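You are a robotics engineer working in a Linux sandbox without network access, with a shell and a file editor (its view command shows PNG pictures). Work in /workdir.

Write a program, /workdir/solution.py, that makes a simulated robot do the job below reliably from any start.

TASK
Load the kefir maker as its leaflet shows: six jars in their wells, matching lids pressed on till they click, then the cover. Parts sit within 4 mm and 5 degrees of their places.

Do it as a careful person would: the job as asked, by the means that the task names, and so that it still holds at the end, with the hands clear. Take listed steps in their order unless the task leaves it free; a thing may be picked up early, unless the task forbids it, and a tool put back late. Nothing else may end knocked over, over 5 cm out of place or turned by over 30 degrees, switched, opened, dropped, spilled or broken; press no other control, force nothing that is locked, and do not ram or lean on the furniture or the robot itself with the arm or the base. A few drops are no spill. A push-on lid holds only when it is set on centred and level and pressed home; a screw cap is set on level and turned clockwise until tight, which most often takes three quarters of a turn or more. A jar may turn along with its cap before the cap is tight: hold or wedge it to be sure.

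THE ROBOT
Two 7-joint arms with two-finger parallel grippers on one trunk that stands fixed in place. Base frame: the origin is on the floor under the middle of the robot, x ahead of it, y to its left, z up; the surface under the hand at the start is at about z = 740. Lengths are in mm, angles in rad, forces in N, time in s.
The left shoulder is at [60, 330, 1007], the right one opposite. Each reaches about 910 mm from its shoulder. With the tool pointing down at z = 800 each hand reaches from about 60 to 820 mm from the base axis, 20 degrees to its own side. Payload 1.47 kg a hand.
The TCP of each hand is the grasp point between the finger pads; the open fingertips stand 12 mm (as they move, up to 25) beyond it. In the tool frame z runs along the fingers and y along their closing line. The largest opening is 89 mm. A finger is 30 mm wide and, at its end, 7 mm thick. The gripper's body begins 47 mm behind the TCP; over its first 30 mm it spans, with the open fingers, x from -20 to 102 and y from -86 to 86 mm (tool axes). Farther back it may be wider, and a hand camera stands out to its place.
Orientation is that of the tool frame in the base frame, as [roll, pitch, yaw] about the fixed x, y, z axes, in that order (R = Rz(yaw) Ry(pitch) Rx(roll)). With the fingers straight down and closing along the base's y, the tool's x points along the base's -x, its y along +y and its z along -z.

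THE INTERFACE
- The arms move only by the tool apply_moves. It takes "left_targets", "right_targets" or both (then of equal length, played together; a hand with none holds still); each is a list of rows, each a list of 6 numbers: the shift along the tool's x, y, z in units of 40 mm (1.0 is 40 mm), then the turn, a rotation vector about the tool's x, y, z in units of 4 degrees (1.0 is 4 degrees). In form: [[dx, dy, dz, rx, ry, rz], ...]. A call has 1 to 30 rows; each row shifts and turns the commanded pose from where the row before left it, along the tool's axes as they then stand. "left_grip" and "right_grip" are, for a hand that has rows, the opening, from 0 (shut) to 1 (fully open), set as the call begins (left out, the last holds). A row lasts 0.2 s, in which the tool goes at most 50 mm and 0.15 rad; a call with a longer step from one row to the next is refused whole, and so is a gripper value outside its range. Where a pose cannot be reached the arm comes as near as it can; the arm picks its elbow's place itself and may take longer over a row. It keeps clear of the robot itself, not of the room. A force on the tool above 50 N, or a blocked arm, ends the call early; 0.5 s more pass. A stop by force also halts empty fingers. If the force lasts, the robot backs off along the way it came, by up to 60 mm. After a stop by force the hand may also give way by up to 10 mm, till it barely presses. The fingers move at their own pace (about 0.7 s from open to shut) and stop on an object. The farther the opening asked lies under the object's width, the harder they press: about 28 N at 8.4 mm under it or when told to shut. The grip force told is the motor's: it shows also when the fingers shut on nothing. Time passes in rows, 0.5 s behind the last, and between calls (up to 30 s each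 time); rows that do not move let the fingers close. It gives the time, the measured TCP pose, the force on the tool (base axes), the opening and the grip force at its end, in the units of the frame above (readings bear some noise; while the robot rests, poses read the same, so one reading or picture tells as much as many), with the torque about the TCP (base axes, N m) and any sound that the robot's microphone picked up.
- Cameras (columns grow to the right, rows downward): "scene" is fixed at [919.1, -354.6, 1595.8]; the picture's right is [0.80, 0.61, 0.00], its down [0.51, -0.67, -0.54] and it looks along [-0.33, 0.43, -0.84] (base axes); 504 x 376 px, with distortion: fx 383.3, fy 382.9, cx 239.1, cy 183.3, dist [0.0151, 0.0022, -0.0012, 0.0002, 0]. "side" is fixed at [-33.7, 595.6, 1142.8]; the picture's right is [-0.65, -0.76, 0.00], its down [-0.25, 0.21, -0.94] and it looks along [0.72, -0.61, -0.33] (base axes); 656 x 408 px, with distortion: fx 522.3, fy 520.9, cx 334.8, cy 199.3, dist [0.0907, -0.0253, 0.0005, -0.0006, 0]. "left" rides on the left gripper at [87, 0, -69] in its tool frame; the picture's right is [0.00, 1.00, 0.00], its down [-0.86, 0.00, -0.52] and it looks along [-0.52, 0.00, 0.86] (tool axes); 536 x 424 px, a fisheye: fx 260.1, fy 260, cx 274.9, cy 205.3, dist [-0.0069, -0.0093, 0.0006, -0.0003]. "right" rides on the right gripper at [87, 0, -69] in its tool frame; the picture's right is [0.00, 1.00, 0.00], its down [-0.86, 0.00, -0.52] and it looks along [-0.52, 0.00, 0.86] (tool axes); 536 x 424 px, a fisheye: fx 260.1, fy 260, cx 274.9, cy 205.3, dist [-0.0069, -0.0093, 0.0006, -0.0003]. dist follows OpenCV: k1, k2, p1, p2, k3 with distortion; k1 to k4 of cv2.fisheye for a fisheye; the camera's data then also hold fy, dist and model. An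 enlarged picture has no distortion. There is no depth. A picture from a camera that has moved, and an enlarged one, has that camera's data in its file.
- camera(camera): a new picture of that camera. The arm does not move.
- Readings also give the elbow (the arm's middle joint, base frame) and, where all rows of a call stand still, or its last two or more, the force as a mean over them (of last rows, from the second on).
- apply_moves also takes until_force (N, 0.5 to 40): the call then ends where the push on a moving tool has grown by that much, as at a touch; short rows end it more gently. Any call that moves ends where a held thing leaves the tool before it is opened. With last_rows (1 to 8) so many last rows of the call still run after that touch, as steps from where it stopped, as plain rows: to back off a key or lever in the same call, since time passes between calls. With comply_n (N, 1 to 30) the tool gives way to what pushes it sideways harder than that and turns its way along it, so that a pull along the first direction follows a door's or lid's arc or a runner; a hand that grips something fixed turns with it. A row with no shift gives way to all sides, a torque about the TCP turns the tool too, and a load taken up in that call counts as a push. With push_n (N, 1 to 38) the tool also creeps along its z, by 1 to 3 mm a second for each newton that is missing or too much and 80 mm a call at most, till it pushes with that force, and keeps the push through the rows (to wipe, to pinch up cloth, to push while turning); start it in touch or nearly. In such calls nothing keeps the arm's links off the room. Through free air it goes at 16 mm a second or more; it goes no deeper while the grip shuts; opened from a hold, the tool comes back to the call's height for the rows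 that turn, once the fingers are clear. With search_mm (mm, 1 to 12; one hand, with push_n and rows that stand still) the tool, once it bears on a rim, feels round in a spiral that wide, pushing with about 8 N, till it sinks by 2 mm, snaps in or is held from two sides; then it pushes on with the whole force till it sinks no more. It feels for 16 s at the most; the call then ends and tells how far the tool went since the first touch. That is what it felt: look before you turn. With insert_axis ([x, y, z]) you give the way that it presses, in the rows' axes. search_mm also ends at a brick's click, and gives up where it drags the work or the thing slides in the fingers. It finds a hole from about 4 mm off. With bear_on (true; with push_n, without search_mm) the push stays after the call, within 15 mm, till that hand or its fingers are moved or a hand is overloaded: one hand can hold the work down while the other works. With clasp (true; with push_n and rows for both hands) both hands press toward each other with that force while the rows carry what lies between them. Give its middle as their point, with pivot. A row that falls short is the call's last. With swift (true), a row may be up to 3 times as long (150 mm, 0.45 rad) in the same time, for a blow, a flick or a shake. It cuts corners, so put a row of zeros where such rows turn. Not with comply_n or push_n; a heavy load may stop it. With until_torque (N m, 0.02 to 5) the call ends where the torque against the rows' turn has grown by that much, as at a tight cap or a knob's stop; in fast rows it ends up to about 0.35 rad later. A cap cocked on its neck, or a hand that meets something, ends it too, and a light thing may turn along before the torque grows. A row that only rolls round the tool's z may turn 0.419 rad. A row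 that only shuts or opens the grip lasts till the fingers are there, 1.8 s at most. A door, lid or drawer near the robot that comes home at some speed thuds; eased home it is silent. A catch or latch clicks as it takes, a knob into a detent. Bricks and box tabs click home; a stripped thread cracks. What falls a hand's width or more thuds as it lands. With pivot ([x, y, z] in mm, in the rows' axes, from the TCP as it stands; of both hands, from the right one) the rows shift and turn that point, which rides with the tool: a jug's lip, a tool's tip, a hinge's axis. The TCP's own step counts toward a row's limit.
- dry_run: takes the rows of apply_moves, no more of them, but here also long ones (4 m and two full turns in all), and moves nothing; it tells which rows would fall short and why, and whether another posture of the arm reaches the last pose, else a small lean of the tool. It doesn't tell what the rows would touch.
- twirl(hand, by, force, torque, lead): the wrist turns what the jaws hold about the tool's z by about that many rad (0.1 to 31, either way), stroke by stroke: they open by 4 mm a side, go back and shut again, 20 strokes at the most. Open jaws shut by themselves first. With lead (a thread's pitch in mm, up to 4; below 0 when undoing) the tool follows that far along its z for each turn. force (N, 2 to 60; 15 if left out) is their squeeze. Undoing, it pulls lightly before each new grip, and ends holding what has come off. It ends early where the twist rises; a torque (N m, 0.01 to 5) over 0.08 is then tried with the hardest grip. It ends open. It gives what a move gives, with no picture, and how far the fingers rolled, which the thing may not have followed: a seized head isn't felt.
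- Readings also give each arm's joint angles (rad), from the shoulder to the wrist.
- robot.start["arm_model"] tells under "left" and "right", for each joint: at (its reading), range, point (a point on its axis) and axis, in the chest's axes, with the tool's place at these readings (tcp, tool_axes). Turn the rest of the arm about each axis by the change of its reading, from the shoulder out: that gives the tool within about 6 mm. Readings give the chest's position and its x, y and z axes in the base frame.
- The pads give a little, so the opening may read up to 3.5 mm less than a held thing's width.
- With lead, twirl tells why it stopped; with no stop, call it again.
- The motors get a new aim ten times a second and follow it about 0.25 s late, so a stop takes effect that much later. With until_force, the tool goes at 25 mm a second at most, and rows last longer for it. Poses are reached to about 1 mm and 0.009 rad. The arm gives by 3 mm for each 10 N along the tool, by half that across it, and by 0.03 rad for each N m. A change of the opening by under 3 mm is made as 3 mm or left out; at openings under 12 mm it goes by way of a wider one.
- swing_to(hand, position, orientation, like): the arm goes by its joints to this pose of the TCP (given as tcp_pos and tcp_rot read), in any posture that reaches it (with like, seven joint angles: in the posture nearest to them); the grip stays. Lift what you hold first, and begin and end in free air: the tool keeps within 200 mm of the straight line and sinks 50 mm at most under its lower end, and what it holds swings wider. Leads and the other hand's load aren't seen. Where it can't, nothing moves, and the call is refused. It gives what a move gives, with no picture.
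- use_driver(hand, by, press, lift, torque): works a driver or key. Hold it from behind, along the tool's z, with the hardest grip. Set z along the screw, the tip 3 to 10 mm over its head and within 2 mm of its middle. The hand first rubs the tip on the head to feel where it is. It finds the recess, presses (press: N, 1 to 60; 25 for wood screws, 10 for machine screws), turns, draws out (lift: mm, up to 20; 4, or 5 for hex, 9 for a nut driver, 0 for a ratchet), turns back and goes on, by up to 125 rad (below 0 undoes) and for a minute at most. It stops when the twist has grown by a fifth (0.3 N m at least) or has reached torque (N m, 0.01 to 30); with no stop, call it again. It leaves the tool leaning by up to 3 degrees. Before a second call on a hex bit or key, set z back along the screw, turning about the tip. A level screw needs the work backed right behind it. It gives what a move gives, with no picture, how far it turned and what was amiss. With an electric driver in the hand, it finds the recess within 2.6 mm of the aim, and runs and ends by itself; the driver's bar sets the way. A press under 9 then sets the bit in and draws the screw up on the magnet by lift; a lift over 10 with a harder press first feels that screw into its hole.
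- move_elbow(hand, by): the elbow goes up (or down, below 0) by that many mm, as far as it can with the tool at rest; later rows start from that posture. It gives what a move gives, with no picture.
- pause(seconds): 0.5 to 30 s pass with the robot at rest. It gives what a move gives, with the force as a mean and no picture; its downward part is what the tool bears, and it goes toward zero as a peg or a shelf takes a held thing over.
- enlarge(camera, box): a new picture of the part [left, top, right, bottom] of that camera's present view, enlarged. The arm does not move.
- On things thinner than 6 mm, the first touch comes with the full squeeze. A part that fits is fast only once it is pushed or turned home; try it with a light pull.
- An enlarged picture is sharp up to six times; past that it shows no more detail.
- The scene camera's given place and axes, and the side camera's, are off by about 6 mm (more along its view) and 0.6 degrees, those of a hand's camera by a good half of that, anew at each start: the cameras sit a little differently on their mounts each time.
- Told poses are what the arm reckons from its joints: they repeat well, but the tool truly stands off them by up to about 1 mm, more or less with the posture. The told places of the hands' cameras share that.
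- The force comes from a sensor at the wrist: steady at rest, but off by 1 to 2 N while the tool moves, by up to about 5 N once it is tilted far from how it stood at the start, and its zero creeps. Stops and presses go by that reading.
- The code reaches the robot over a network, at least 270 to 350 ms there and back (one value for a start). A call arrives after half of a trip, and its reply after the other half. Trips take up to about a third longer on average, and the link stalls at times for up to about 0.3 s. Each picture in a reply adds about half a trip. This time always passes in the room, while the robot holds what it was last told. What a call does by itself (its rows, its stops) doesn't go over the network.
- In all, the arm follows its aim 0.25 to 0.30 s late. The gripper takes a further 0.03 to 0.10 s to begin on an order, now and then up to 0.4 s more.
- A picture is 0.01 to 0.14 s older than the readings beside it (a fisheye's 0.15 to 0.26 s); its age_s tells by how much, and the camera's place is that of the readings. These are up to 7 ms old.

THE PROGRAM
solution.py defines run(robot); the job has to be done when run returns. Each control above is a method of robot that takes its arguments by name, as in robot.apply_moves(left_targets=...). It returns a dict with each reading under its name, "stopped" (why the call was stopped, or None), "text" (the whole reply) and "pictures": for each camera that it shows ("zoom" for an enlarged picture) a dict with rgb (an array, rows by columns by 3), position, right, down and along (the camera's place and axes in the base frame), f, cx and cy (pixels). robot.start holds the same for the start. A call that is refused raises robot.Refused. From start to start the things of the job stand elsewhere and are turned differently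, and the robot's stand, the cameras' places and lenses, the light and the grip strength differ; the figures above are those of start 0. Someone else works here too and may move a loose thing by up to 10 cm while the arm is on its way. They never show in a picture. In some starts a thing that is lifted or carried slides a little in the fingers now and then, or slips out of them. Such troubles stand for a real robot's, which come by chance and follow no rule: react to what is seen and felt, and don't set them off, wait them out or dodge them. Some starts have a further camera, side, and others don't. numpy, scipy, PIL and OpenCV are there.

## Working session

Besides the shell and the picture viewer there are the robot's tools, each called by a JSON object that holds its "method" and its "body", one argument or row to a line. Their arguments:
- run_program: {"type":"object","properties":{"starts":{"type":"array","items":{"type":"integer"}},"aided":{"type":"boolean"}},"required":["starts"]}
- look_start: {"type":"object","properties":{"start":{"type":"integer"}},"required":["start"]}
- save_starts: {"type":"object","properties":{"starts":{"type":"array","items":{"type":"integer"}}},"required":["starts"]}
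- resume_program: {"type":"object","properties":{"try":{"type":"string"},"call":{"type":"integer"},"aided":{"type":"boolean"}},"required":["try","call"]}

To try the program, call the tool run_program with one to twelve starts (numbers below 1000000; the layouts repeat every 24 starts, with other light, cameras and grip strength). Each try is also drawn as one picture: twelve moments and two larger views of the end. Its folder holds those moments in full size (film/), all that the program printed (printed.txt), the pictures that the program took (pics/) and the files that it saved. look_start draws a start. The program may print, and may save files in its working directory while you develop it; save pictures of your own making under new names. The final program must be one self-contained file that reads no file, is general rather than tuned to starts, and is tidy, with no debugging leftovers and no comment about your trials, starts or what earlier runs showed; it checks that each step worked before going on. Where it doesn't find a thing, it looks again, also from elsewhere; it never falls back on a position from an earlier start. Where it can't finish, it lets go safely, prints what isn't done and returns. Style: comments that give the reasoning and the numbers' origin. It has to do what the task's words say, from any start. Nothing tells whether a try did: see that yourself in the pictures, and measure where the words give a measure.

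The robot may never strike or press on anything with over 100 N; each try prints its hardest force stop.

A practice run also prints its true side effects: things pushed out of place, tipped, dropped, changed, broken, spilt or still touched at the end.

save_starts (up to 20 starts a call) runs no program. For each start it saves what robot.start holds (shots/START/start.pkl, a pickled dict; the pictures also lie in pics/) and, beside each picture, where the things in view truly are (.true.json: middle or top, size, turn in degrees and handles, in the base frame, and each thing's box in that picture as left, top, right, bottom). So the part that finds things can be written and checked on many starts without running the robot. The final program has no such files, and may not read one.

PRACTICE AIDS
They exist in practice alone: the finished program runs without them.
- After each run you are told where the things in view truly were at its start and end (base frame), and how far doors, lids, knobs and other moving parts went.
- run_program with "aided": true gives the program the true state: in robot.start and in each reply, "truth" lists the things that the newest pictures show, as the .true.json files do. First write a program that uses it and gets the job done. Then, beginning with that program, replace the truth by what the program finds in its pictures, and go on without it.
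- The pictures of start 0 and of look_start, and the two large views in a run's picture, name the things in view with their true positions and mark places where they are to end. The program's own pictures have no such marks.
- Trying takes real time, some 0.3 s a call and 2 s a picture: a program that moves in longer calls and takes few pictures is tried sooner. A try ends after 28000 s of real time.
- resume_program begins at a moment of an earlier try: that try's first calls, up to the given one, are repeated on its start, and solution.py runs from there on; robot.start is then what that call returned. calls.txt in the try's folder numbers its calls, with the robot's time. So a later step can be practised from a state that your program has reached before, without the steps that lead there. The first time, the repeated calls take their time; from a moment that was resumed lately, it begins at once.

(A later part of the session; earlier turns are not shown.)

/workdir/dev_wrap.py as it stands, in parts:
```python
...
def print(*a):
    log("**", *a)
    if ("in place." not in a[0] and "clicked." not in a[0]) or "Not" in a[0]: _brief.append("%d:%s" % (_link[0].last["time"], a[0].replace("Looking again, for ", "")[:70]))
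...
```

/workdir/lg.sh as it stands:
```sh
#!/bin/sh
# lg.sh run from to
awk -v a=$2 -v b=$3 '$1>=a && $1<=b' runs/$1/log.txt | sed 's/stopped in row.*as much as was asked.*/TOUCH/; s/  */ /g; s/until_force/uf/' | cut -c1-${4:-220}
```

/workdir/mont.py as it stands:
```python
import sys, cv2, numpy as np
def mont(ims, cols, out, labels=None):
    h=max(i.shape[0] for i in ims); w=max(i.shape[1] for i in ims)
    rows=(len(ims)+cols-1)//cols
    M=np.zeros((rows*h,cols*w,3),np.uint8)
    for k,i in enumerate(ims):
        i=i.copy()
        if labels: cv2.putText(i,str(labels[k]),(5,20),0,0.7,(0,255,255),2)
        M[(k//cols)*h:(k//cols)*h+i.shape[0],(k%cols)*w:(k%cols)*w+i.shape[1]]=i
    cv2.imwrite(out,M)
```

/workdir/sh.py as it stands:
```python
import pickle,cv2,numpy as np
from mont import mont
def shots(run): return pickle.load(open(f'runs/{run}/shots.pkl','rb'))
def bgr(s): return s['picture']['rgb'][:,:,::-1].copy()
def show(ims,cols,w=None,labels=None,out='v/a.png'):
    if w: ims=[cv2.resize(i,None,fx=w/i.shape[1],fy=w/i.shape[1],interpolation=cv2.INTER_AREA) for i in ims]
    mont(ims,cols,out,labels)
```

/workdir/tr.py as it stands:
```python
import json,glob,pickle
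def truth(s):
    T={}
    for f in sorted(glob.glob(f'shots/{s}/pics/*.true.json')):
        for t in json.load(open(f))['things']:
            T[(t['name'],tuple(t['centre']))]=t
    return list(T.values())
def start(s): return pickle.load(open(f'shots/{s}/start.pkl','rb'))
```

{"method": "run_program", "body": {
  "starts": [44,45,46,47,48,49,50,51,52,53,54,55]
}}

```text
start 44: the program ran to its end; ended at 518 s after 246 calls; force stops 0; side effects: none; picture: runs/019_start44/film.png
truly, at the start (base frame, mm): kefir maker middle [511.0, -80.0, 767.0], turned -104.0 degrees; kefir maker cover middle [742.0, 157.0, 782.0], turned -91.0 degrees; cherry kefir jar middle [449.0, -300.0, 775.0], turned 157.0 degrees; cherry kefir jar middle [689.0, -202.0, 775.0], turned -135.0 degrees; plain kefir jar middle [769.0, -392.0, 775.0], turned 87.0 degrees; plain kefir jar middle [773.0, -222.0, 775.0], turned -81.0 degrees; apricot kefir jar middle [646.0, -338.0, 775.0], turned 72.0 degrees; apricot kefir jar middle [782.0, -110.0, 775.0], turned -94.0 degrees; kefir jar lid middle [601.0, 138.0, 747.0], turned 94.0 degrees; kefir jar lid middle [399.0, 205.0, 747.0], turned 96.0 degrees; kefir jar lid middle [474.0, 109.0, 747.0], turned 95.0 degrees; kefir jar lid middle [603.0, 261.0, 747.0], turned 85.0 degrees; kefir jar lid middle [499.0, 203.0, 747.0], turned 15.0 degrees; kefir jar lid middle [682.0, -24.0, 747.0], turned -15.0 degrees; corner post middle [460.0, -412.0, 797.0], turned -90.0 degrees; corner post middle [460.0, -454.0, 797.0], turned -90.0 degrees
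truly, at the end (base frame, mm): kefir maker middle [511.0, -80.0, 767.0], turned -104.0 degrees; kefir maker cover middle [513.0, -80.0, 829.0], turned -104.0 degrees; cherry kefir jar middle [493.0, -2.0, 793.0], turned 158.0 degrees; cherry kefir jar middle [564.0, -19.0, 793.0], turned -134.0 degrees; plain kefir jar middle [545.0, -89.0, 793.0], turned 162.0 degrees; plain kefir jar middle [475.0, -71.0, 793.0], turned -65.0 degrees; apricot kefir jar middle [529.0, -157.0, 793.0], turned 70.0 degrees; apricot kefir jar middle [457.0, -141.0, 793.0], turned -79.0 degrees; kefir jar lid middle [564.0, -19.0, 825.0], turned 95.0 degrees; kefir jar lid middle [493.0, -2.0, 825.0], turned 78.0 degrees; kefir jar lid middle [475.0, -71.0, 825.0], turned 118.0 degrees; kefir jar lid middle [545.0, -89.0, 825.0], turned 80.0 degrees; kefir jar lid middle [457.0, -141.0, 825.0], turned -30.0 degrees; kefir jar lid middle [529.0, -157.0, 825.0], turned -22.0 degrees; corner post middle [460.0, -454.0, 797.0], turned -90.0 degrees; corner post middle [460.0, -412.0, 797.0], turned -90.0 degrees
517:The kefir maker is loaded and covered.

start 45: the program ran to its end; ended at 507 s after 243 calls; force stops 0; side effects: none; picture: runs/019_start45/film.png
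truly, at the start (base frame, mm): kefir maker middle [534.0, -53.0, 767.0], turned -85.0 degrees; kefir maker cover middle [740.0, 205.0, 782.0], turned -90.0 degrees; cherry kefir jar middle [691.0, -132.0, 775.0], turned -139.0 degrees; cherry kefir jar middle [782.0, -198.0, 775.0], turned -108.0 degrees; plain kefir jar middle [393.0, -284.0, 775.0], turned 83.0 degrees; plain kefir jar middle [786.0, -4.0, 775.0], turned -165.0 degrees; apricot kefir jar middle [641.0, -261.0, 775.0], turned -175.0 degrees; apricot kefir jar middle [748.0, -286.0, 775.0], turned -7.0 degrees; kefir jar lid middle [333.0, 274.0, 747.0], turned 55.0 degrees; kefir jar lid middle [485.0, 274.0, 747.0], turned 142.0 degrees; kefir jar lid middle [707.0, 20.0, 747.0], turned 85.0 degrees; kefir jar lid middle [589.0, 295.0, 747.0], turned 87.0 degrees; kefir jar lid middle [394.0, 123.0, 747.0], turned -94.0 degrees; kefir jar lid middle [512.0, 131.0, 747.0], turned 153.0 degrees; corner post middle [460.0, -362.0, 797.0], turned -90.0 degrees; corner post middle [460.0, -404.0, 797.0], turned -90.0 degrees
truly, at the end (base frame, mm): kefir maker middle [535.0, -53.0, 767.0], turned -85.0 degrees; kefir maker cover middle [535.0, -53.0, 829.0], turned -85.0 degrees; cherry kefir jar middle [564.0, 22.0, 793.0], turned -139.0 degrees; cherry kefir jar middle [492.0, 16.0, 793.0], turned -108.0 degrees; plain kefir jar middle [500.0, -57.0, 793.0], turned 83.0 degrees; plain kefir jar middle [570.0, -51.0, 793.0], turned -125.0 degrees; apricot kefir jar middle [505.0, -129.0, 793.0], turned -144.0 degrees; apricot kefir jar middle [577.0, -121.0, 793.0], turned -28.0 degrees; kefir jar lid middle [492.0, 16.0, 825.0], turned 64.0 degrees; kefir jar lid middle [564.0, 22.0, 825.0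], turned 142.0 degrees; kefir jar lid middle [570.0, -51.0, 825.0], turned 93.0 degrees; kefir jar lid middle [500.0, -57.0, 825.0], turned 100.0 degrees; kefir jar lid middle [505.0, -129.0, 825.0], turned -100.0 degrees; kefir jar lid middle [577.0, -121.0, 825.0], turned 154.0 degrees; corner post middle [460.0, -446.0, 797.0], turned -90.0 degrees; corner post middle [460.0, -488.0, 797.0], turned -90.0 degrees
507:The kefir maker is loaded and covered.

start 46: the program ran to its end; ended at 511 s after 245 calls; force stops 0; side effects: none; picture: runs/019_start46/film.png
truly, at the start (base frame, mm): kefir maker middle [545.0, -65.0, 767.0], turned -90.0 degrees; kefir maker cover middle [740.0, 155.0, 782.0], turned -90.0 degrees; cherry kefir jar middle [543.0, -286.0, 775.0], turned -170.0 degrees; cherry kefir jar middle [394.0, -247.0, 775.0], turned 103.0 degrees; plain kefir jar middle [309.0, -252.0, 775.0], turned 7.0 degrees; plain kefir jar middle [692.0, -275.0, 775.0], turned 89.0 degrees; apricot kefir jar middle [811.0, -360.0, 775.0], turned -103.0 degrees; apricot kefir jar middle [751.0, -194.0, 775.0], turned -127.0 degrees; kefir jar lid middle [689.0, -89.0, 747.0], turned -16.0 degrees; kefir jar lid middle [314.0, 165.0, 747.0], turned 79.0 degrees; kefir jar lid middle [520.0, 112.0, 747.0], turned 90.0 degrees; kefir jar lid middle [572.0, 254.0, 747.0], turned 61.0 degrees; kefir jar lid middle [423.0, 166.0, 747.0], turned 37.0 degrees; kefir jar lid middle [602.0, 155.0, 747.0], turned -54.0 degrees; corner post middle [460.0, -412.0, 797.0], turned -90.0 degrees; corner post middle [460.0, -454.0, 797.0], turned -90.0 degrees
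truly, at the end (base frame, mm): kefir maker middle [545.0, -65.0, 767.0], turned -91.0 degrees; kefir maker cover middle [546.0, -65.0, 829.0], turned -90.0 degrees; cherry kefir jar middle [510.0, 8.0, 793.0], turned -170.0 degrees; cherry kefir jar middle [582.0, 8.0, 793.0], turned 103.0 degrees; plain kefir jar middle [581.0, -65.0, 793.0], turned 36.0 degrees; plain kefir jar middle [509.0, -65.0, 793.0], turned 142.0 degrees; apricot kefir jar middle [580.0, -138.0, 793.0], turned 78.0 degrees; apricot kefir jar middle [509.0, -138.0, 793.0], turned -90.0 degrees; kefir jar lid middle [510.0, 8.0, 825.0], turned 6.0 degrees; kefir jar lid middle [582.0, 8.0, 825.0], turned 71.0 degrees; kefir jar lid middle [509.0, -65.0, 825.0], turned 53.0 degrees; kefir jar lid middle [581.0, -65.0, 825.0], turned 85.0 degrees; kefir jar lid middle [509.0, -138.0, 825.0], turned 30.0 degrees; kefir jar lid middle [580.0, -138.0, 825.0], turned -68.0 degrees; corner post middle [460.0, -454.0, 797.0], turned -90.0 degrees; corner post middle [460.0, -412.0, 797.0], turned -90.0 degrees
511:The kefir maker is loaded and covered.

start 47: the program ran to its end; ended at 581 s after 266 calls; force stops 0; side effects: none; picture: runs/019_start47/film.png
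truly, at the start (base frame, mm): kefir maker middle [530.0, 55.0, 767.0], turned -97.0 degrees; kefir maker cover middle [740.0, 255.0, 782.0], turned -90.0 degrees; cherry kefir jar middle [470.0, -240.0, 775.0], turned 76.0 degrees; cherry kefir jar middle [565.0, -213.0, 775.0], turned 38.0 degrees; plain kefir jar middle [898.0, -221.0, 775.0], turned -153.0 degrees; plain kefir jar middle [690.0, -151.0, 775.0], turned -3.0 degrees; apricot kefir jar middle [595.0, -128.0, 775.0], turned -86.0 degrees; apricot kefir jar middle [800.0, -172.0, 775.0], turned 22.0 degrees; kefir jar lid middle [515.0, 283.0, 747.0], turned 170.0 degrees; kefir jar lid middle [679.0, 63.0, 747.0], turned 92.0 degrees; kefir jar lid middle [695.0, -33.0, 747.0], turned -152.0 degrees; kefir jar lid middle [344.0, 226.0, 747.0], turned -85.0 degrees; kefir jar lid middle [362.0, 327.0, 747.0], turned 5.0 degrees; kefir jar lid middle [617.0, 292.0, 747.0], turned -180.0 degrees; corner post middle [460.0, -312.0, 797.0], turned -90.0 degrees; corner post middle [460.0, -354.0, 797.0], turned -90.0 degrees
truly, at the end (base frame, mm): kefir maker middle [531.0, 55.0, 767.0], turned -97.0 degrees; kefir maker cover middle [531.0, 54.0, 829.0], turned -98.0 degrees; cherry kefir jar middle [576.0, 122.0, 793.0], turned 76.0 degrees; cherry kefir jar middle [505.0, 132.0, 793.0], turned 38.0 degrees; plain kefir jar middle [567.0, 50.0, 793.0], turned -25.0 degrees; plain kefir jar middle [496.0, 60.0, 793.0], turned -3.0 degrees; apricot kefir jar middle [486.0, -11.0, 793.0], turned -86.0 degrees; apricot kefir jar middle [558.0, -21.0, 793.0], turned 89.0 degrees; kefir jar lid middle [505.0, 132.0, 825.0], turned 172.0 degrees; kefir jar lid middle [576.0, 122.0, 825.0], turned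 85.0 degrees; kefir jar lid middle [496.0, 60.0, 825.0], turned -137.0 degrees; kefir jar lid middle [567.0, 50.0, 825.0], turned -70.0 degrees; kefir jar lid middle [486.0, -11.0, 825.0], turned 15.0 degrees; kefir jar lid middle [558.0, -21.0, 825.0], turned 120.0 degrees; corner post middle [460.0, -438.0, 797.0], turned -90.0 degrees; corner post middle [460.0, -396.0, 797.0], turned -90.0 degrees
244:the yellow jar is not between the fingers. | 580:The kefir maker is loaded and covered.

start 48: the program ran to its end; ended at 544 s after 265 calls; force stops 0; side effects: none; picture: runs/019_start48/film.png
truly, at the start (base frame, mm): kefir maker middle [453.0, 19.0, 767.0], turned -178.0 degrees; kefir maker cover middle [790.0, 205.0, 782.0], turned -90.0 degrees; cherry kefir jar middle [826.0, -3.0, 775.0], turned -71.0 degrees; cherry kefir jar middle [562.0, -140.0, 775.0], turned 139.0 degrees; plain kefir jar middle [636.0, -19.0, 775.0], turned -172.0 degrees; plain kefir jar middle [633.0, -258.0, 775.0], turned 27.0 degrees; apricot kefir jar middle [794.0, -197.0, 775.0], turned 32.0 degrees; apricot kefir jar middle [665.0, -115.0, 775.0], turned -81.0 degrees; kefir jar lid middle [385.0, 202.0, 747.0], turned -66.0 degrees; kefir jar lid middle [652.0, 173.0, 747.0], turned 99.0 degrees; kefir jar lid middle [482.0, 164.0, 747.0], turned -180.0 degrees; kefir jar lid middle [649.0, 280.0, 747.0], turned -3.0 degrees; kefir jar lid middle [562.0, 243.0, 747.0], turned 92.0 degrees; kefir jar lid middle [638.0, 78.0, 747.0], turned 18.0 degrees; corner post middle [510.0, -362.0, 797.0], turned -90.0 degrees; corner post middle [510.0, -404.0, 797.0], turned -90.0 degrees
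truly, at the end (base frame, mm): kefir maker middle [454.0, 18.0, 767.0], turned -178.0 degrees; kefir maker cover middle [454.0, 18.0, 829.0], turned -178.0 degrees; cherry kefir jar middle [527.0, -15.0, 793.0], turned -19.0 degrees; cherry kefir jar middle [525.0, 58.0, 793.0], turned 139.0 degrees; plain kefir jar middle [455.0, -17.0, 793.0], turned -171.0 degrees; plain kefir jar middle [453.0, 55.0, 793.0], turned 57.0 degrees; apricot kefir jar middle [380.0, 52.0, 793.0], turned -22.0 degrees; apricot kefir jar middle [383.0, -19.0, 793.0], turned -81.0 degrees; kefir jar lid middle [525.0, 58.0, 825.0], turned -81.0 degrees; kefir jar lid middle [527.0, -15.0, 825.0], turned 69.0 degrees; kefir jar lid middle [453.0, 55.0, 825.0], turned 157.0 degrees; kefir jar lid middle [455.0, -17.0, 825.0], turned -63.0 degrees; kefir jar lid middle [380.0, 52.0, 825.0], turned 121.0 degrees; kefir jar lid middle [383.0, -19.0, 825.0], turned 3.0 degrees; corner post middle [510.0, -446.0, 797.0], turned -90.0 degrees; corner post middle [510.0, -488.0, 797.0], turned -90.0 degrees
234:the right arm stopped: stopped in row 6 (right hand): the held thing l | 544:The kefir maker is loaded and covered.

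start 49: the program ran to its end; ended at 559 s after 262 calls; force stops 0; side effects: none; picture: runs/019_start49/film.png
truly, at the start (base frame, mm): kefir maker middle [457.0, 58.0, 767.0], turned -151.0 degrees; kefir maker cover middle [785.0, 202.0, 782.0], turned -91.0 degrees; cherry kefir jar middle [672.0, -86.0, 775.0], turned 62.0 degrees; cherry kefir jar middle [826.0, -342.0, 775.0], turned 87.0 degrees; plain kefir jar middle [448.0, -280.0, 775.0], turned -111.0 degrees; plain kefir jar middle [501.0, -188.0, 775.0], turned -13.0 degrees; apricot kefir jar middle [755.0, -178.0, 775.0], turned -22.0 degrees; apricot kefir jar middle [608.0, -219.0, 775.0], turned 0.0 degrees; kefir jar lid middle [635.0, 259.0, 747.0], turned 110.0 degrees; kefir jar lid middle [540.0, 327.0, 747.0], turned 8.0 degrees; kefir jar lid middle [741.0, 19.0, 747.0], turned 115.0 degrees; kefir jar lid middle [627.0, 350.0, 747.0], turned 169.0 degrees; kefir jar lid middle [445.0, 275.0, 747.0], turned -4.0 degrees; kefir jar lid middle [655.0, 51.0, 747.0], turned -175.0 degrees; corner post middle [510.0, -362.0, 797.0], turned -90.0 degrees; corner post middle [510.0, -404.0, 797.0], turned -90.0 degrees
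truly, at the end (base frame, mm): kefir maker middle [457.0, 58.0, 767.0], turned -151.0 degrees; kefir maker cover middle [458.0, 56.0, 829.0], turned -151.0 degrees; cherry kefir jar middle [538.0, 61.0, 793.0], turned 63.0 degrees; cherry kefir jar middle [504.0, 124.0, 793.0], turned 87.0 degrees; plain kefir jar middle [441.0, 91.0, 793.0], turned -111.0 degrees; plain kefir jar middle [474.0, 27.0, 793.0], turned -13.0 degrees; apricot kefir jar middle [377.0, 55.0, 793.0], turned 39.0 degrees; apricot kefir jar middle [412.0, -8.0, 793.0], turned -1.0 degrees; kefir jar lid middle [504.0, 124.0, 825.0], turned 110.0 degrees; kefir jar lid middle [538.0, 61.0, 825.0], turned -7.0 degrees; kefir jar lid middle [441.0, 91.0, 825.0], turned 161.0 degrees; kefir jar lid middle [474.0, 27.0, 825.0], turned 177.0 degrees; kefir jar lid middle [412.0, -8.0, 825.0], turned 3.0 degrees; kefir jar lid middle [377.0, 55.0, 825.0], turned -138.0 degrees; corner post middle [510.0, -446.0, 797.0], turned -90.0 degrees; corner post middle [510.0, -488.0, 797.0], turned -90.0 degrees
92:the fingers met something on their way to the pink jar. | 558:The kefir maker is loaded and covered.

start 50: the program ran to its end; ended at 503 s after 243 calls; force stops 0; side effects: none; picture: runs/019_start50/film.png
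truly, at the start (base frame, mm): kefir maker middle [554.0, -46.0, 767.0], turned -89.0 degrees; kefir maker cover middle [740.0, 155.0, 782.0], turned -90.0 degrees; cherry kefir jar middle [410.0, -165.0, 775.0], turned 170.0 degrees; cherry kefir jar middle [689.0, -237.0, 775.0], turned -148.0 degrees; plain kefir jar middle [538.0, -232.0, 775.0], turned -99.0 degrees; plain kefir jar middle [783.0, -145.0, 775.0], turned -158.0 degrees; apricot kefir jar middle [692.0, -338.0, 775.0], turned 155.0 degrees; apricot kefir jar middle [402.0, -261.0, 775.0], turned 68.0 degrees; kefir jar lid middle [606.0, 166.0, 747.0], turned 86.0 degrees; kefir jar lid middle [526.0, 261.0, 747.0], turned 88.0 degrees; kefir jar lid middle [461.0, 143.0, 747.0], turned -7.0 degrees; kefir jar lid middle [602.0, 268.0, 747.0], turned 90.0 degrees; kefir jar lid middle [779.0, -62.0, 747.0], turned -167.0 degrees; kefir jar lid middle [381.0, 247.0, 747.0], turned -59.0 degrees; corner post middle [460.0, -412.0, 797.0], turned -90.0 degrees; corner post middle [460.0, -454.0, 797.0], turned -90.0 degrees
truly, at the end (base frame, mm): kefir maker middle [554.0, -46.0, 767.0], turned -89.0 degrees; kefir maker cover middle [555.0, -47.0, 829.0], turned -89.0 degrees; cherry kefir jar middle [516.0, 25.0, 793.0], turned 110.0 degrees; cherry kefir jar middle [589.0, 26.0, 793.0], turned -144.0 degrees; plain kefir jar middle [517.0, -48.0, 793.0], turned -98.0 degrees; plain kefir jar middle [590.0, -47.0, 793.0], turned -121.0 degrees; apricot kefir jar middle [591.0, -117.0, 793.0], turned 140.0 degrees; apricot kefir jar middle [519.0, -120.0, 793.0], turned 85.0 degrees; kefir jar lid middle [516.0, 25.0, 825.0], turned 59.0 degrees; kefir jar lid middle [589.0, 26.0, 825.0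], turned 75.0 degrees; kefir jar lid middle [517.0, -48.0, 825.0], turned -15.0 degrees; kefir jar lid middle [590.0, -47.0, 825.0], turned 97.0 degrees; kefir jar lid middle [591.0, -117.0, 825.0], turned 173.0 degrees; kefir jar lid middle [519.0, -120.0, 825.0], turned -90.0 degrees; corner post middle [460.0, -454.0, 797.0], turned -90.0 degrees; corner post middle [460.0, -412.0, 797.0], turned -90.0 degrees
502:The kefir maker is loaded and covered.

start 51: the program ran to its end; ended at 1051 s after 458 calls; force stops 0; side effects: none; picture: runs/019_start51/film.png
truly, at the start (base frame, mm): kefir maker middle [464.0, -48.0, 767.0], turned 1.0 degrees; kefir maker cover middle [738.0, 161.0, 782.0], turned -88.0 degrees; cherry kefir jar middle [624.0, -270.0, 775.0], turned -117.0 degrees; cherry kefir jar middle [641.0, -180.0, 775.0], turned 177.0 degrees; plain kefir jar middle [722.0, -152.0, 775.0], turned 57.0 degrees; plain kefir jar middle [644.0, -51.0, 775.0], turned 47.0 degrees; apricot kefir jar middle [741.0, -281.0, 775.0], turned -170.0 degrees; apricot kefir jar middle [419.0, -300.0, 775.0], turned -164.0 degrees; kefir jar lid middle [753.0, -28.0, 747.0], turned 143.0 degrees; kefir jar lid middle [346.0, 219.0, 747.0], turned 51.0 degrees; kefir jar lid middle [407.0, 108.0, 747.0], turned 105.0 degrees; kefir jar lid middle [515.0, 228.0, 747.0], turned -135.0 degrees; kefir jar lid middle [520.0, 96.0, 747.0], turned -119.0 degrees; kefir jar lid middle [602.0, 112.0, 747.0], turned 90.0 degrees; corner post middle [460.0, -412.0, 797.0], turned -90.0 degrees; corner post middle [460.0, -454.0, 797.0], turned -90.0 degrees
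truly, at the end (base frame, mm): kefir maker middle [465.0, -48.0, 767.0], turned 1.0 degrees; kefir maker cover middle [464.0, -48.0, 829.0], turned -179.0 degrees; cherry kefir jar middle [391.0, -14.0, 793.0], turned -117.0 degrees; cherry kefir jar middle [393.0, -86.0, 793.0], turned -171.0 degrees; plain kefir jar middle [464.0, -84.0, 793.0], turned 56.0 degrees; plain kefir jar middle [464.0, -12.0, 793.0], turned 47.0 degrees; apricot kefir jar middle [536.0, -10.0, 793.0], turned -152.0 degrees; apricot kefir jar middle [538.0, -83.0, 793.0], turned -163.0 degrees; kefir jar lid middle [393.0, -86.0, 825.0], turned 62.0 degrees; kefir jar lid middle [391.0, -14.0, 825.0], turned 33.0 degrees; kefir jar lid middle [464.0, -84.0, 825.0], turned 97.0 degrees; kefir jar lid middle [464.0, -12.0, 825.0], turned -151.0 degrees; kefir jar lid middle [538.0, -84.0, 826.0], turned -119.0 degrees; kefir jar lid middle [536.0, -10.0, 825.0], turned 121.0 degrees; corner post middle [460.0, -455.0, 797.0], turned -90.0 degrees; corner post middle [459.0, -414.0, 797.0], turned -93.0 degrees
ow 5 (right hand): the held thing l | 426:the right arm fell short by 21 mm. | 490:the right arm stopped: stopped in row 19 (right hand): the arm was blo | 541:the right arm stopped: stopped in row 20 (right hand): the arm was blo | 593:the right arm stopped: stopped in row 17 (right hand): the arm was blo | 642:the right arm stopped: stopped in row 11 (right hand): the arm was blo | 692:the right arm stopped: stopped in row 17 (right hand): the arm was blo | 741:the right arm stopped: stopped in row 10 (right hand): the arm was blo | 794:the grip on the pink lid failed. | 797:the right arm stopped: stopped in row 4 (right hand): the held thing l | 1050:The kefir maker is loaded and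 covered.

start 52: the program ran to its end; ended at 518 s after 247 calls; force stops 0; side effects: none; picture: runs/019_start52/film.png
truly, at the start (base frame, mm): kefir maker middle [496.0, -2.0, 767.0], turned 179.0 degrees; kefir maker cover middle [841.0, 208.0, 782.0], turned -91.0 degrees; cherry kefir jar middle [593.0, -182.0, 775.0], turned -71.0 degrees; cherry kefir jar middle [717.0, -52.0, 775.0], turned -138.0 degrees; plain kefir jar middle [702.0, -254.0, 775.0], turned 60.0 degrees; plain kefir jar middle [805.0, -159.0, 775.0], turned -4.0 degrees; apricot kefir jar middle [591.0, -283.0, 775.0], turned 39.0 degrees; apricot kefir jar middle [846.0, -336.0, 775.0], turned -149.0 degrees; kefir jar lid middle [511.0, 266.0, 747.0], turned 82.0 degrees; kefir jar lid middle [601.0, 265.0, 747.0], turned 100.0 degrees; kefir jar lid middle [620.0, 168.0, 747.0], turned 85.0 degrees; kefir jar lid middle [689.0, 268.0, 747.0], turned 67.0 degrees; kefir jar lid middle [523.0, 167.0, 747.0], turned 136.0 degrees; kefir jar lid middle [831.0, -67.0, 747.0], turned 150.0 degrees; corner post middle [560.0, -362.0, 797.0], turned -90.0 degrees; corner post middle [560.0, -404.0, 797.0], turned -90.0 degrees
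truly, at the end (base frame, mm): kefir maker middle [496.0, -2.0, 767.0], turned 179.0 degrees; kefir maker cover middle [497.0, -3.0, 829.0], turned 179.0 degrees; cherry kefir jar middle [568.0, -39.0, 793.0], turned -71.0 degrees; cherry kefir jar middle [568.0, 33.0, 793.0], turned -108.0 degrees; plain kefir jar middle [496.0, -38.0, 793.0], turned 58.0 degrees; plain kefir jar middle [498.0, 34.0, 793.0], turned -56.0 degrees; apricot kefir jar middle [423.0, -37.0, 793.0], turned 31.0 degrees; apricot kefir jar middle [426.0, 36.0, 793.0], turned -172.0 degrees; kefir jar lid middle [568.0, 33.0, 825.0], turned 74.0 degrees; kefir jar lid middle [568.0, -39.0, 825.0], turned 109.0 degrees; kefir jar lid middle [496.0, -38.0, 825.0], turned 57.0 degrees; kefir jar lid middle [498.0, 34.0, 825.0], turned 15.0 degrees; kefir jar lid middle [423.0, -37.0, 825.0], turned 121.0 degrees; kefir jar lid middle [426.0, 36.0, 825.0], turned 113.0 degrees; corner post middle [560.0, -446.0, 797.0], turned -90.0 degrees; corner post middle [560.0, -488.0, 797.0], turned -90.0 degrees
518:The kefir maker is loaded and covered.

start 53: the program ran to its end; ended at 528 s after 245 calls; force stops 0; side effects: none; picture: runs/019_start53/film.png
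truly, at the start (base frame, mm): kefir maker middle [564.0, -134.0, 767.0], turned -99.0 degrees; kefir maker cover middle [787.0, 127.0, 782.0], turned -88.0 degrees; cherry kefir jar middle [536.0, -327.0, 775.0], turned -30.0 degrees; cherry kefir jar middle [762.0, -319.0, 775.0], turned 61.0 degrees; plain kefir jar middle [731.0, -209.0, 775.0], turned 43.0 degrees; plain kefir jar middle [829.0, -155.0, 775.0], turned -36.0 degrees; apricot kefir jar middle [625.0, -339.0, 775.0], turned 105.0 degrees; apricot kefir jar middle [724.0, -82.0, 775.0], turned -74.0 degrees; kefir jar lid middle [450.0, 197.0, 747.0], turned 19.0 degrees; kefir jar lid middle [559.0, 197.0, 747.0], turned 83.0 degrees; kefir jar lid middle [580.0, 105.0, 747.0], turned 91.0 degrees; kefir jar lid middle [639.0, 194.0, 747.0], turned 91.0 degrees; kefir jar lid middle [476.0, 107.0, 747.0], turned 173.0 degrees; kefir jar lid middle [652.0, 62.0, 747.0], turned 90.0 degrees; corner post middle [510.0, -462.0, 797.0], turned -90.0 degrees; corner post middle [510.0, -504.0, 797.0], turned -90.0 degrees
truly, at the end (base frame, mm): kefir maker middle [564.0, -134.0, 767.0], turned -99.0 degrees; kefir maker cover middle [566.0, -134.0, 829.0], turned -99.0 degrees; cherry kefir jar middle [540.0, -57.0, 793.0], turned -30.0 degrees; cherry kefir jar middle [612.0, -68.0, 793.0], turned 61.0 degrees; plain kefir jar middle [530.0, -128.0, 793.0], turned 73.0 degrees; plain kefir jar middle [601.0, -140.0, 793.0], turned -21.0 degrees; apricot kefir jar middle [518.0, -199.0, 793.0], turned 103.0 degrees; apricot kefir jar middle [590.0, -210.0, 793.0], turned -52.0 degrees; kefir jar lid middle [540.0, -57.0, 825.0], turned 3.0 degrees; kefir jar lid middle [612.0, -68.0, 825.0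], turned 76.0 degrees; kefir jar lid middle [530.0, -128.0, 825.0], turned 113.0 degrees; kefir jar lid middle [601.0, -140.0, 825.0], turned 83.0 degrees; kefir jar lid middle [518.0, -199.0, 825.0], turned 143.0 degrees; kefir jar lid middle [590.0, -210.0, 825.0], turned 97.0 degrees; corner post middle [510.0, -462.0, 797.0], turned -90.0 degrees; corner post middle [510.0, -504.0, 797.0], turned -90.0 degrees
527:The kefir maker is loaded and covered.

start 54: the program ran to its end; ended at 595 s after 284 calls; force stops 0; side effects: none; picture: runs/019_start54/film.png
truly, at the start (base frame, mm): kefir maker middle [642.0, -8.0, 767.0], turned -89.0 degrees; kefir maker cover middle [831.0, 228.0, 782.0], turned -91.0 degrees; cherry kefir jar middle [470.0, -116.0, 775.0], turned -51.0 degrees; cherry kefir jar middle [875.0, -139.0, 775.0], turned 143.0 degrees; plain kefir jar middle [531.0, -229.0, 775.0], turned 113.0 degrees; plain kefir jar middle [847.0, 19.0, 775.0], turned 119.0 degrees; apricot kefir jar middle [630.0, -203.0, 775.0], turned -35.0 degrees; apricot kefir jar middle [744.0, -196.0, 775.0], turned 46.0 degrees; kefir jar lid middle [651.0, 240.0, 747.0], turned 102.0 degrees; kefir jar lid middle [624.0, 316.0, 747.0], turned 95.0 degrees; kefir jar lid middle [481.0, 79.0, 747.0], turned -175.0 degrees; kefir jar lid middle [702.0, 318.0, 747.0], turned 90.0 degrees; kefir jar lid middle [428.0, 211.0, 747.0], turned 61.0 degrees; kefir jar lid middle [702.0, 162.0, 747.0], turned 90.0 degrees; corner post middle [560.0, -362.0, 797.0], turned -90.0 degrees; corner post middle [560.0, -404.0, 797.0], turned -90.0 degrees
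truly, at the end (base frame, mm): kefir maker middle [642.0, -8.0, 767.0], turned -89.0 degrees; kefir maker cover middle [643.0, -9.0, 829.0], turned -88.0 degrees; cherry kefir jar middle [604.0, 64.0, 793.0], turned -50.0 degrees; cherry kefir jar middle [676.0, 66.0, 793.0], turned 143.0 degrees; plain kefir jar middle [607.0, -8.0, 793.0], turned 143.0 degrees; plain kefir jar middle [679.0, -7.0, 793.0], turned 139.0 degrees; apricot kefir jar middle [608.0, -80.0, 793.0], turned -27.0 degrees; apricot kefir jar middle [680.0, -79.0, 793.0], turned 76.0 degrees; kefir jar lid middle [604.0, 64.0, 825.0], turned 123.0 degrees; kefir jar lid middle [676.0, 66.0, 825.0], turned 95.0 degrees; kefir jar lid middle [607.0, -8.0, 825.0], turned -159.0 degrees; kefir jar lid middle [679.0, -7.0, 825.0], turned 31.0 degrees; kefir jar lid middle [608.0, -80.0, 825.0], turned 39.0 degrees; kefir jar lid middle [680.0, -79.0, 825.0], turned 92.0 degrees; corner post middle [560.0, -446.0, 797.0], turned -90.0 degrees; corner post middle [560.0, -488.0, 797.0], turned -90.0 degrees
299:the fingers met something on their way to the pink lid. | 529:the left arm stopped: stopped in row 5 (left hand): the held thing lef | 595:The kefir maker is loaded and covered.

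start 55: the program ran to its end; ended at 516 s after 243 calls; force stops 0; side effects: none; picture: runs/019_start55/film.png
truly, at the start (base frame, mm): kefir maker middle [681.0, -76.0, 767.0], turned -179.0 degrees; kefir maker cover middle [796.0, 153.0, 782.0], turned -90.0 degrees; cherry kefir jar middle [399.0, -147.0, 775.0], turned 173.0 degrees; cherry kefir jar middle [453.0, -49.0, 775.0], turned -79.0 degrees; plain kefir jar middle [688.0, -237.0, 775.0], turned 36.0 degrees; plain kefir jar middle [836.0, -255.0, 775.0], turned -118.0 degrees; apricot kefir jar middle [499.0, -229.0, 775.0], turned -45.0 degrees; apricot kefir jar middle [858.0, -343.0, 775.0], turned 134.0 degrees; kefir jar lid middle [658.0, 141.0, 747.0], turned 75.0 degrees; kefir jar lid middle [484.0, 254.0, 747.0], turned -158.0 degrees; kefir jar lid middle [415.0, 167.0, 747.0], turned 13.0 degrees; kefir jar lid middle [659.0, 243.0, 747.0], turned 109.0 degrees; kefir jar lid middle [558.0, 169.0, 747.0], turned 95.0 degrees; kefir jar lid middle [439.0, 61.0, 747.0], turned 41.0 degrees; corner post middle [510.0, -412.0, 797.0], turned -90.0 degrees; corner post middle [510.0, -454.0, 797.0], turned -90.0 degrees
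truly, at the end (base frame, mm): kefir maker middle [681.0, -76.0, 767.0], turned -179.0 degrees; kefir maker cover middle [679.0, -74.0, 829.0], turned -179.0 degrees; cherry kefir jar middle [753.0, -38.0, 793.0], turned 151.0 degrees; cherry kefir jar middle [754.0, -110.0, 793.0], turned -79.0 degrees; plain kefir jar middle [682.0, -111.0, 793.0], turned 36.0 degrees; plain kefir jar middle [681.0, -40.0, 793.0], turned -156.0 degrees; apricot kefir jar middle [610.0, -113.0, 793.0], turned -45.0 degrees; apricot kefir jar middle [609.0, -40.0, 793.0], turned 118.0 degrees; kefir jar lid middle [753.0, -38.0, 825.0], turned 83.0 degrees; kefir jar lid middle [754.0, -110.0, 825.0], turned -167.0 degrees; kefir jar lid middle [682.0, -111.0, 825.0], turned 13.0 degrees; kefir jar lid middle [681.0, -40.0, 825.0], turned 110.0 degrees; kefir jar lid middle [610.0, -113.0, 825.0], turned 94.0 degrees; kefir jar lid middle [609.0, -40.0, 825.0], turned 38.0 degrees; corner post middle [510.0, -454.0, 797.0], turned -90.0 degrees; corner post middle [510.0, -412.0, 797.0], turned -90.0 degrees
516:The kefir maker is loaded and covered.
```

```bash
cd /workdir; echo $PYTHONPATH; sh lg.sh 019_start51 340 545 260 | grep -v "shot\|label_side" | cut -c1-260 | head -50
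```

```text
 359.4 spot_maker [] => F[464. -48. 740.]/0.0
 359.4 fit_maker [F[465.1 -47.6 740. ]/1.3, 10.00] => F[464.9 -47.6 739.8]/1.4
 359.4 measure [cover[738. 161.9 740. ], 6.00] => cover[738. 162. 740.]
 359.4 find_parts [F[464.9 -47.6 739.8]/1.4] => [white lid[406. 108. 740.], white lid[516. 228. 740.], pink lid[752. -28. 740.], pink lid[346. 220. 740.], cover[738. 162. 740.], yellow lid[602. 112. 740.], yellow lid[520. 96. 740.]]
 359.4 choose => plan 20 left pink lid[346. 220. 740.] P[346. 220. 765.2]/-45/0 -> pink lid[392. -13.4 816.8] P[392. -13.4 842.1]/-45/0
 370.9 measure [pink lid[346. 220. 740.], 12.00] => pink lid[344.9 219.9 740. ]
 376.7 l {'uf': 6.0} [347. 220.9 764.1] F [-0.2, 0.4, -0.4] op 62.9 0.1 
 376.7 measure [pink lid[344.9 219.9 740. ], 5.00] => pink lid[344. 220.3 740. ]
 379.2 l {'left_grip': 0.0} [347. 221. 764.3] F [0.0, 0.3, -0.4] op 54.3 27.3 
 383.1 measure_held [pink lid[336.6 43.6 845.1]] => pink lid[336.1 43.5 846.6]
 383.1 fit_maker [F[464.9 -47.6 739.8]/1.4, 6.00] => F[464.2 -46.8 740. ]/1.4
 383.1 measure [pink jar[391.4 -12.6 758. ], 4.00] => pink jar[391. -13.9 758. ]
 383.1 sight [pink lid[392. -13.4 816.8], pink lid[336.1 43.5 846.6]] => pink lid[391. -13.9 817. ]
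 387.7 insert P[391.5 -15.1 839.8]/-45/0
 389.6 l {'uf': 6.0} [392.8 -15.3 842.7] F [0.3, -0.9, 0.2] op 54.0 27.0 TOUCH
 389.6 inserted [ 1.3 -0.2 2.9]
 393.2 measure [pink lid[391. -13.9 817. ], 6.00] => pink lid[390.5 -13.4 817. ]
 393.2 ** The pink lid is in place.
 398.9 l {'uf': 26.0} [393.4 -13.7 857.4] F [0.0, 0.1, -0.4] op 16.0 0.2 snap TOUCH
 400.9 ** The pink lid clicked.
 405.9 choose => plan 32 right pink lid[752. -28. 740.] P[748.3 -30.9 769.7]/38/38 -> pink lid[393.2 -84.6 817. ] P[390.3 -88.3 846.7]/53/38
 412.0 measure [pink lid[752. -28. 740.], 12.00] => pink lid[753.6 -28.1 740. ]
 417.9 r {'uf': 6.0} [750.8 -29.1 768.9] F [0.1, 0.1, -0.4] op 62.9 0.0 
 417.9 measure [pink lid[753.6 -28.1 740. ], 5.00] => pink lid[754. -28.3 740. ]
 420.4 r {'right_grip': 0.0} [750.6 -29.1 769.4] F [0.0, 0.2, -0.3] op 52.8 27.8 
 426.9 ** Looking again, for the right arm fell short by 21 mm.
 439.5 r {'uf': 6.0} [749.9 -30.7 769.5] F [-0.1, 0.2, 0.5] op 52.8 27.6 TOUCH
 470.9 spot_maker [] => F[464. -48. 740.]/0.0
 470.9 fit_maker [F[464.2 -46.8 740. ]/1.4, 10.00] => F[465.1 -47.6 740. ]/1.4
 470.9 measure [cover[738.4 162.2 740. ], 6.00] => cover[738.5 162.2 740. ]
 470.9 find_parts [F[465.1 -47.6 740. ]/1.4] => [white lid[406. 108. 740.], white lid[516. 228. 740.], pink lid[752. -28. 740.], yellow lid[522. 96. 740.], cover[738.5 162.2 740. ], yellow lid[602. 114. 740.]]
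 479.4 choose => plan 32 right pink lid[752. -28. 740.] P[749.1 -31.7 769.7]/53/38 -> pink lid[394. -85.3 817. ] P[391.1 -89.1 846.7]/53/38
 485.5 measure [pink lid[752. -28. 740.], 12.00] => pink lid[752.4 -28.7 740. ]
 490.6 r {'uf': 6.0} [752.2 -30.8 811.8] F [0.7, 0.2, 0.0] op 62.9 0.1 stopped in row 19 (right hand): the arm was blocked (forearm on something outside); the commanded pose is now the measured one
 490.6 ** Looking again, for the right arm stopped: stopped in row 19 (right hand): the arm was blocked (forearm on something outside); the commanded pose is now the measured one.
 520.7 spot_maker [] => F[464. -48. 740.]/0.0
 520.7 fit_maker [F[465.1 -47.6 740. ]/1.4, 10.00] => F[465.1 -47.6 739.9]/1.3
 520.7 measure [cover[738.1 161.5 740. ], 6.00] => cover[738.1 161.5 740. ]
 520.7 find_parts [F[465.1 -47.6 739.9]/1.3] => [white lid[406. 110. 740.], white lid[516. 228. 740.], pink lid[752. -28. 740.], yellow lid[520. 96. 740.], cover[738.1 161.5 740. ], yellow lid[602. 112. 740.]]
 529.5 choose => plan 33 right pink lid[752. -28. 740.] P[748.3 -30.9 769.7]/38/38 -> pink lid[393.9 -85.3 816.9] P[391.1 -89. 846.7]/53/38
 535.8 measure [pink lid[752. -28. 740.], 12.00] => pink lid[752.4 -28.8 740. ]
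 541.8 r {'uf': 6.0} [751.7 -28.8 806. ] F [0.1, 0.0, -0.4] op 62.9 0.1 stopped in row 20 (right hand): the arm was blocked (forearm on something outside); the commanded pose is now the measured one
 541.8 ** Looking again, for the right arm stopped: stopped in row 20 (right hand): the arm was blocked (forearm on something outside); the commanded pose is now the measured one.
```

```bash
cd /workdir; sed -n 1,3p runs/019_start51/calls.txt | cut -c1-300; grep -n "blocked" runs/019_start51/calls.txt | cut -c1-200 | head -3; sh lg.sh 019_start51 560 860 200 | grep "choose\|\*\*\|grip" | cut -c1-200; ls runs/019_start51/film; python3 -c "
from tr import *
for t in truth(3):
    if 'kefir' not in t['name']: print(t)
import pickle
s=start(3); print(s['arm_model']['right'])"
```

```text
1 1.0 s apply_moves
2 2.2 s apply_moves
3 8.2 s apply_moves
 582.4 choose => plan 31 right pink lid[752. -28. 740.] P[748.7 -31.3 769.7]/45/38 -> pink lid[394. -85.5 817.2] P[391.1 -89.2 846.9]/53/38
 593.3 ** Looking again, for the right arm stopped: stopped in row 17 (right hand): the arm was blocked (forearm on something outside); the commanded pose is now the measured one.
 632.1 choose => plan 33 right pink lid[752. -28. 740.] P[747.5 -32.5 769.2]/45/46 -> pink lid[394. -85.4 817.1] P[389.5 -90. 846.3]/45/46
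 642.6 ** Looking again, for the right arm stopped: stopped in row 11 (right hand): the arm was blocked (forearm on something outside); the commanded pose is now the measured one.
 681.9 choose => plan 32 right pink lid[752. -28. 740.] P[748.7 -31.3 769.7]/45/38 -> pink lid[394.3 -85.5 817. ] P[391.4 -89.2 846.8]/53/38
 692.7 ** Looking again, for the right arm stopped: stopped in row 17 (right hand): the arm was blocked (forearm on something outside); the commanded pose is now the measured one.
 732.2 choose => plan 32 right pink lid[752. -28. 740.] P[747.5 -32.5 769.2]/45/46 -> pink lid[393.7 -85.5 817. ] P[389.2 -90. 846.2]/45/46
 741.9 ** Looking again, for the right arm stopped: stopped in row 10 (right hand): the arm was blocked (forearm on something outside); the commanded pose is now the measured one.
 780.0 choose => plan 33 right pink lid[752. -28. 740.] P[747.9 -30.3 769.7]/30/38 -> pink lid[394.1 -85.3 817.2] P[391.2 -89. 846.9]/53/38
 794.6 r {'right_grip': 0.0} [749.5 -29.3 783.6] F [-0.7, -0.2, 1.6] op 0.0 22.3 
 794.6 ** Looking again, for the grip on the pink lid failed.
 797.4 ** Looking again, for the right arm stopped: stopped in row 4 (right hand): the held thing left the tool; the commanded pose is now the measured one.
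 828.9 choose => plan 38 left pink lid[760. -42. 740.] P[757.7 -39.7 769.7]/-45/30 -> pink lid[394.2 -85.3 816.9] P[396.2 -82.7 846.7]/-128/30
 848.1 l {'left_grip': 0.0} [757.2 -39.2 769.4] F [0.4, 0.7, 0.1] op 53.6 28.0 
00_0s.png
01_45s.png
02_81s.png
03_129s.png
04_185s.png
05_262s.png
06_337s.png
07_467s.png
08_646s.png
09_797s.png
10_933s.png
11_1051s.png
{'name': 'corner post', 'centre': [460.0, -412.0, 797.0], 'size': [18.0, 18.0, 103.0], 'yaw': -90.0, 'tilt': 0, 'foot_top_z': [746.0, 849.0], 'box': [397, 152, 406, 181]}
{'name': 'corner post', 'centre': [460.0, -454.0, 797.0], 'size': [18.0, 18.0, 103.0], 'yaw': -90.0, 'tilt': 0, 'foot_top_z': [746.0, 849.0], 'box': [402, 149, 409, 177]}
{'at': [1.39015, -0.6161, -0.76061, 2.00503, -0.40963, 1.60815, -2.42828], 'range': [[-3.05433, 3.05433], [-2.02458, 2.05949], [-3.05433, 3.05433], [-0.05236, 3.15905], [-3.05433, 3.05433], [-1.65806, 3.10669], [-3.05433, 3.05433]], 'point': [[60.0, -330.0, 0.0], [60.0, -330.0, 0.0], [29.6, -496.6, 239.1], [70.8, -472.5, 261.1], [347.7, -273.5, 344.6], [347.7, -273.5, 344.6], [405.0, -223.7, 247.5]], 'axis': [[0.0, 0.0, 1.0], [-0.9837, 0.1797, 0.0], [-0.1038, -0.5685, 0.8161], [-0.6115, 0.6836, 0.3984], [0.7553, 0.6544, 0.0364], [-0.6549, 0.7558, 0.0005], [-0.001, -0.0002, -1.0]], 'slides': [False, False, False, False, False, False, False], 'tcp': [404.9, -223.7, 97.7], 'tool_axes': [[-1.0, -0.0006, 0.001], [-0.0006, 1.0, -0.0002], [-0.001, -0.0002, -1.0]]}
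```

View /workdir/runs/019_start51/film.png

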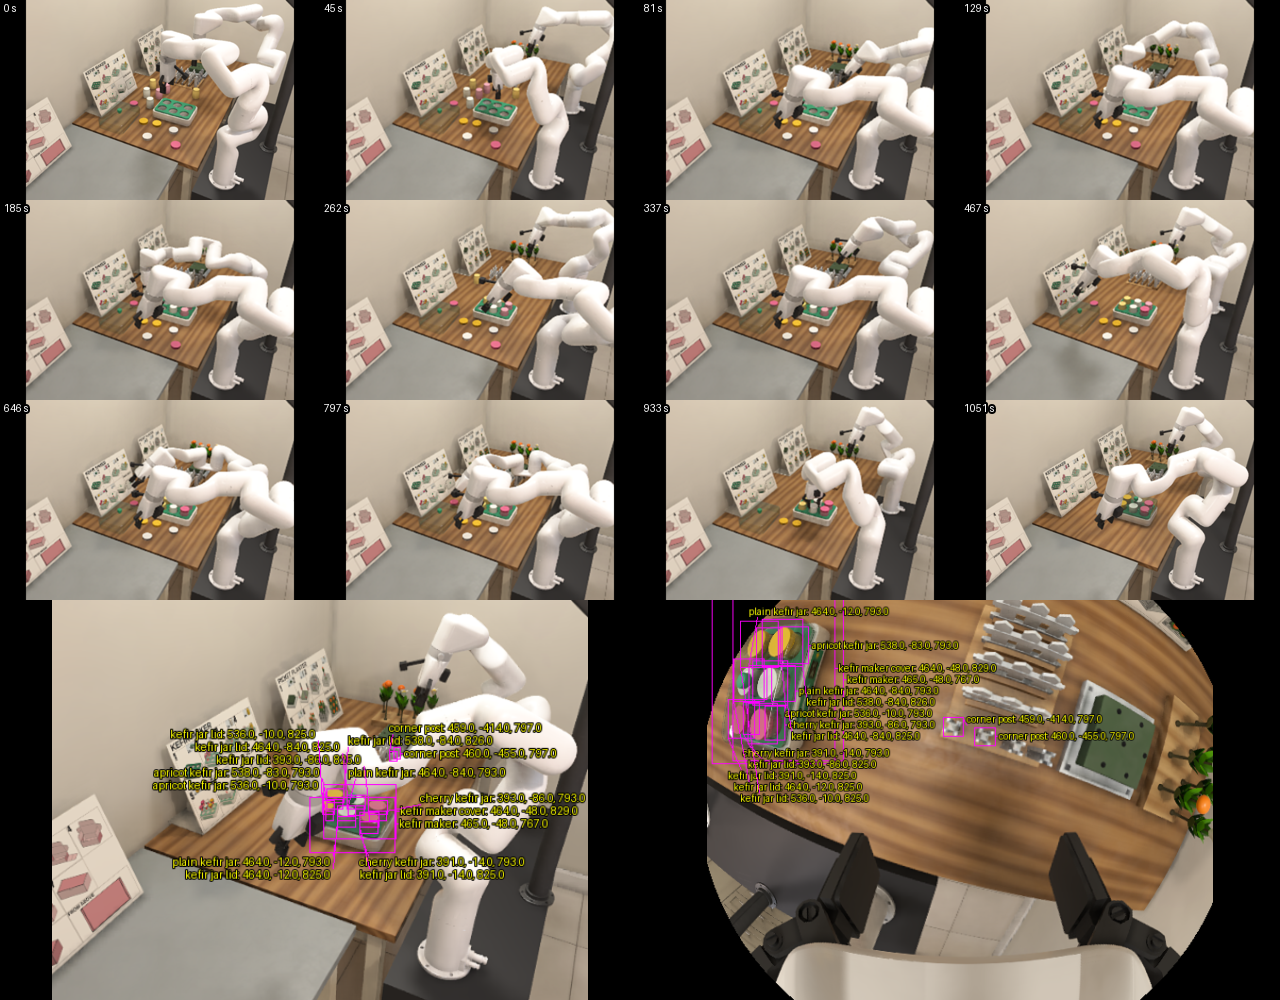

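```bash
cd /workdir; python3 -c "
import cv2
from sh import *
ims=[cv2.imread('runs/019_start51/film/'+f) for f in ('03_129s.png','04_185s.png','08_646s.png','09_797s.png')]
print(ims[0].shape)
show([cv2.resize(i[40:300,130:500],None,fx=1.6,fy=1.6) for i in ims],2)"; grep -h "\*\*" runs/019_start51/log.txt | head -12 | cut -c1-170; grep choose runs/019_start51/log.txt | head -8 | cut -c1-200
```

```text
(400, 640, 3)
 117.3 ** The pink jar is in place.
 146.2 ** The pink jar is in place.
 175.3 ** The white jar is in place.
 205.4 ** The white jar is in place.
 234.1 ** The yellow jar is in place.
 239.2 ** Looking again, for the yellow jar is not where it was.
 311.3 ** The yellow jar is in place.
 328.8 ** Looking again, for the right arm stopped: stopped in row 5 (right hand): the held thing left the tool; the commanded pose is now the measured one.
 393.2 ** The pink lid is in place.
 400.9 ** The pink lid clicked.
 426.9 ** Looking again, for the right arm fell short by 21 mm.
 490.6 ** Looking again, for the right arm stopped: stopped in row 19 (right hand): the arm was blocked (forearm on something outside); the commanded pose is now the meas
  80.7 choose  => plan 2 right pink jar[ 642. -180.  740.] P[ 642.  -180.   806.5]/15/0 -> pink jar[393.6 -85.5 757.8] P[393.6 -85.5 824.3]/22/0
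 117.3 choose  => plan 3 right pink jar[ 626. -270.  740.] P[ 626.  -270.   806.5]/53/0 -> pink jar[392.3 -13.5 758. ] P[392.3 -13.5 824.5]/53/0
 146.2 choose  => plan 2 right white jar[644. -52. 740.] P[644.  -52.  806.5]/38/0 -> white jar[464.1 -11.8 758. ] P[464.1 -11.8 824.5]/38/0
 175.3 choose  => plan 16 right white jar[ 724. -152.  740.] P[ 724.  -152.   806.5]/45/0 -> white jar[465.8 -84.1 758. ] P[465.8 -84.1 824.5]/45/0
 205.4 choose  => plan 2 right yellow jar[ 420. -300.  740.] P[ 420.  -300.   806.5]/30/0 -> yellow jar[537.6 -82.3 758. ] P[537.6 -82.3 824.5]/30/0
 234.1 choose  => plan 16 right yellow jar[ 742. -282.  740.] P[ 742.  -282.   806.5]/-38/0 -> yellow jar[536.1 -10.1 758. ] P[536.1 -10.1 824.5]/-45/0
 280.3 choose  => plan 25 right yellow jar[ 748. -362.  740.] P[ 748.  -362.   806.5]/-60/0 -> yellow jar[536.1  -9.9 758. ] P[536.1  -9.9 824.5]/-45/0
 311.3 choose  => plan 19 right pink lid[346. 218. 740.] P[346.  218.  765.2]/53/0 -> pink lid[392.3 -13.3 817. ] P[392.3 -13.3 842.2]/45/0
```

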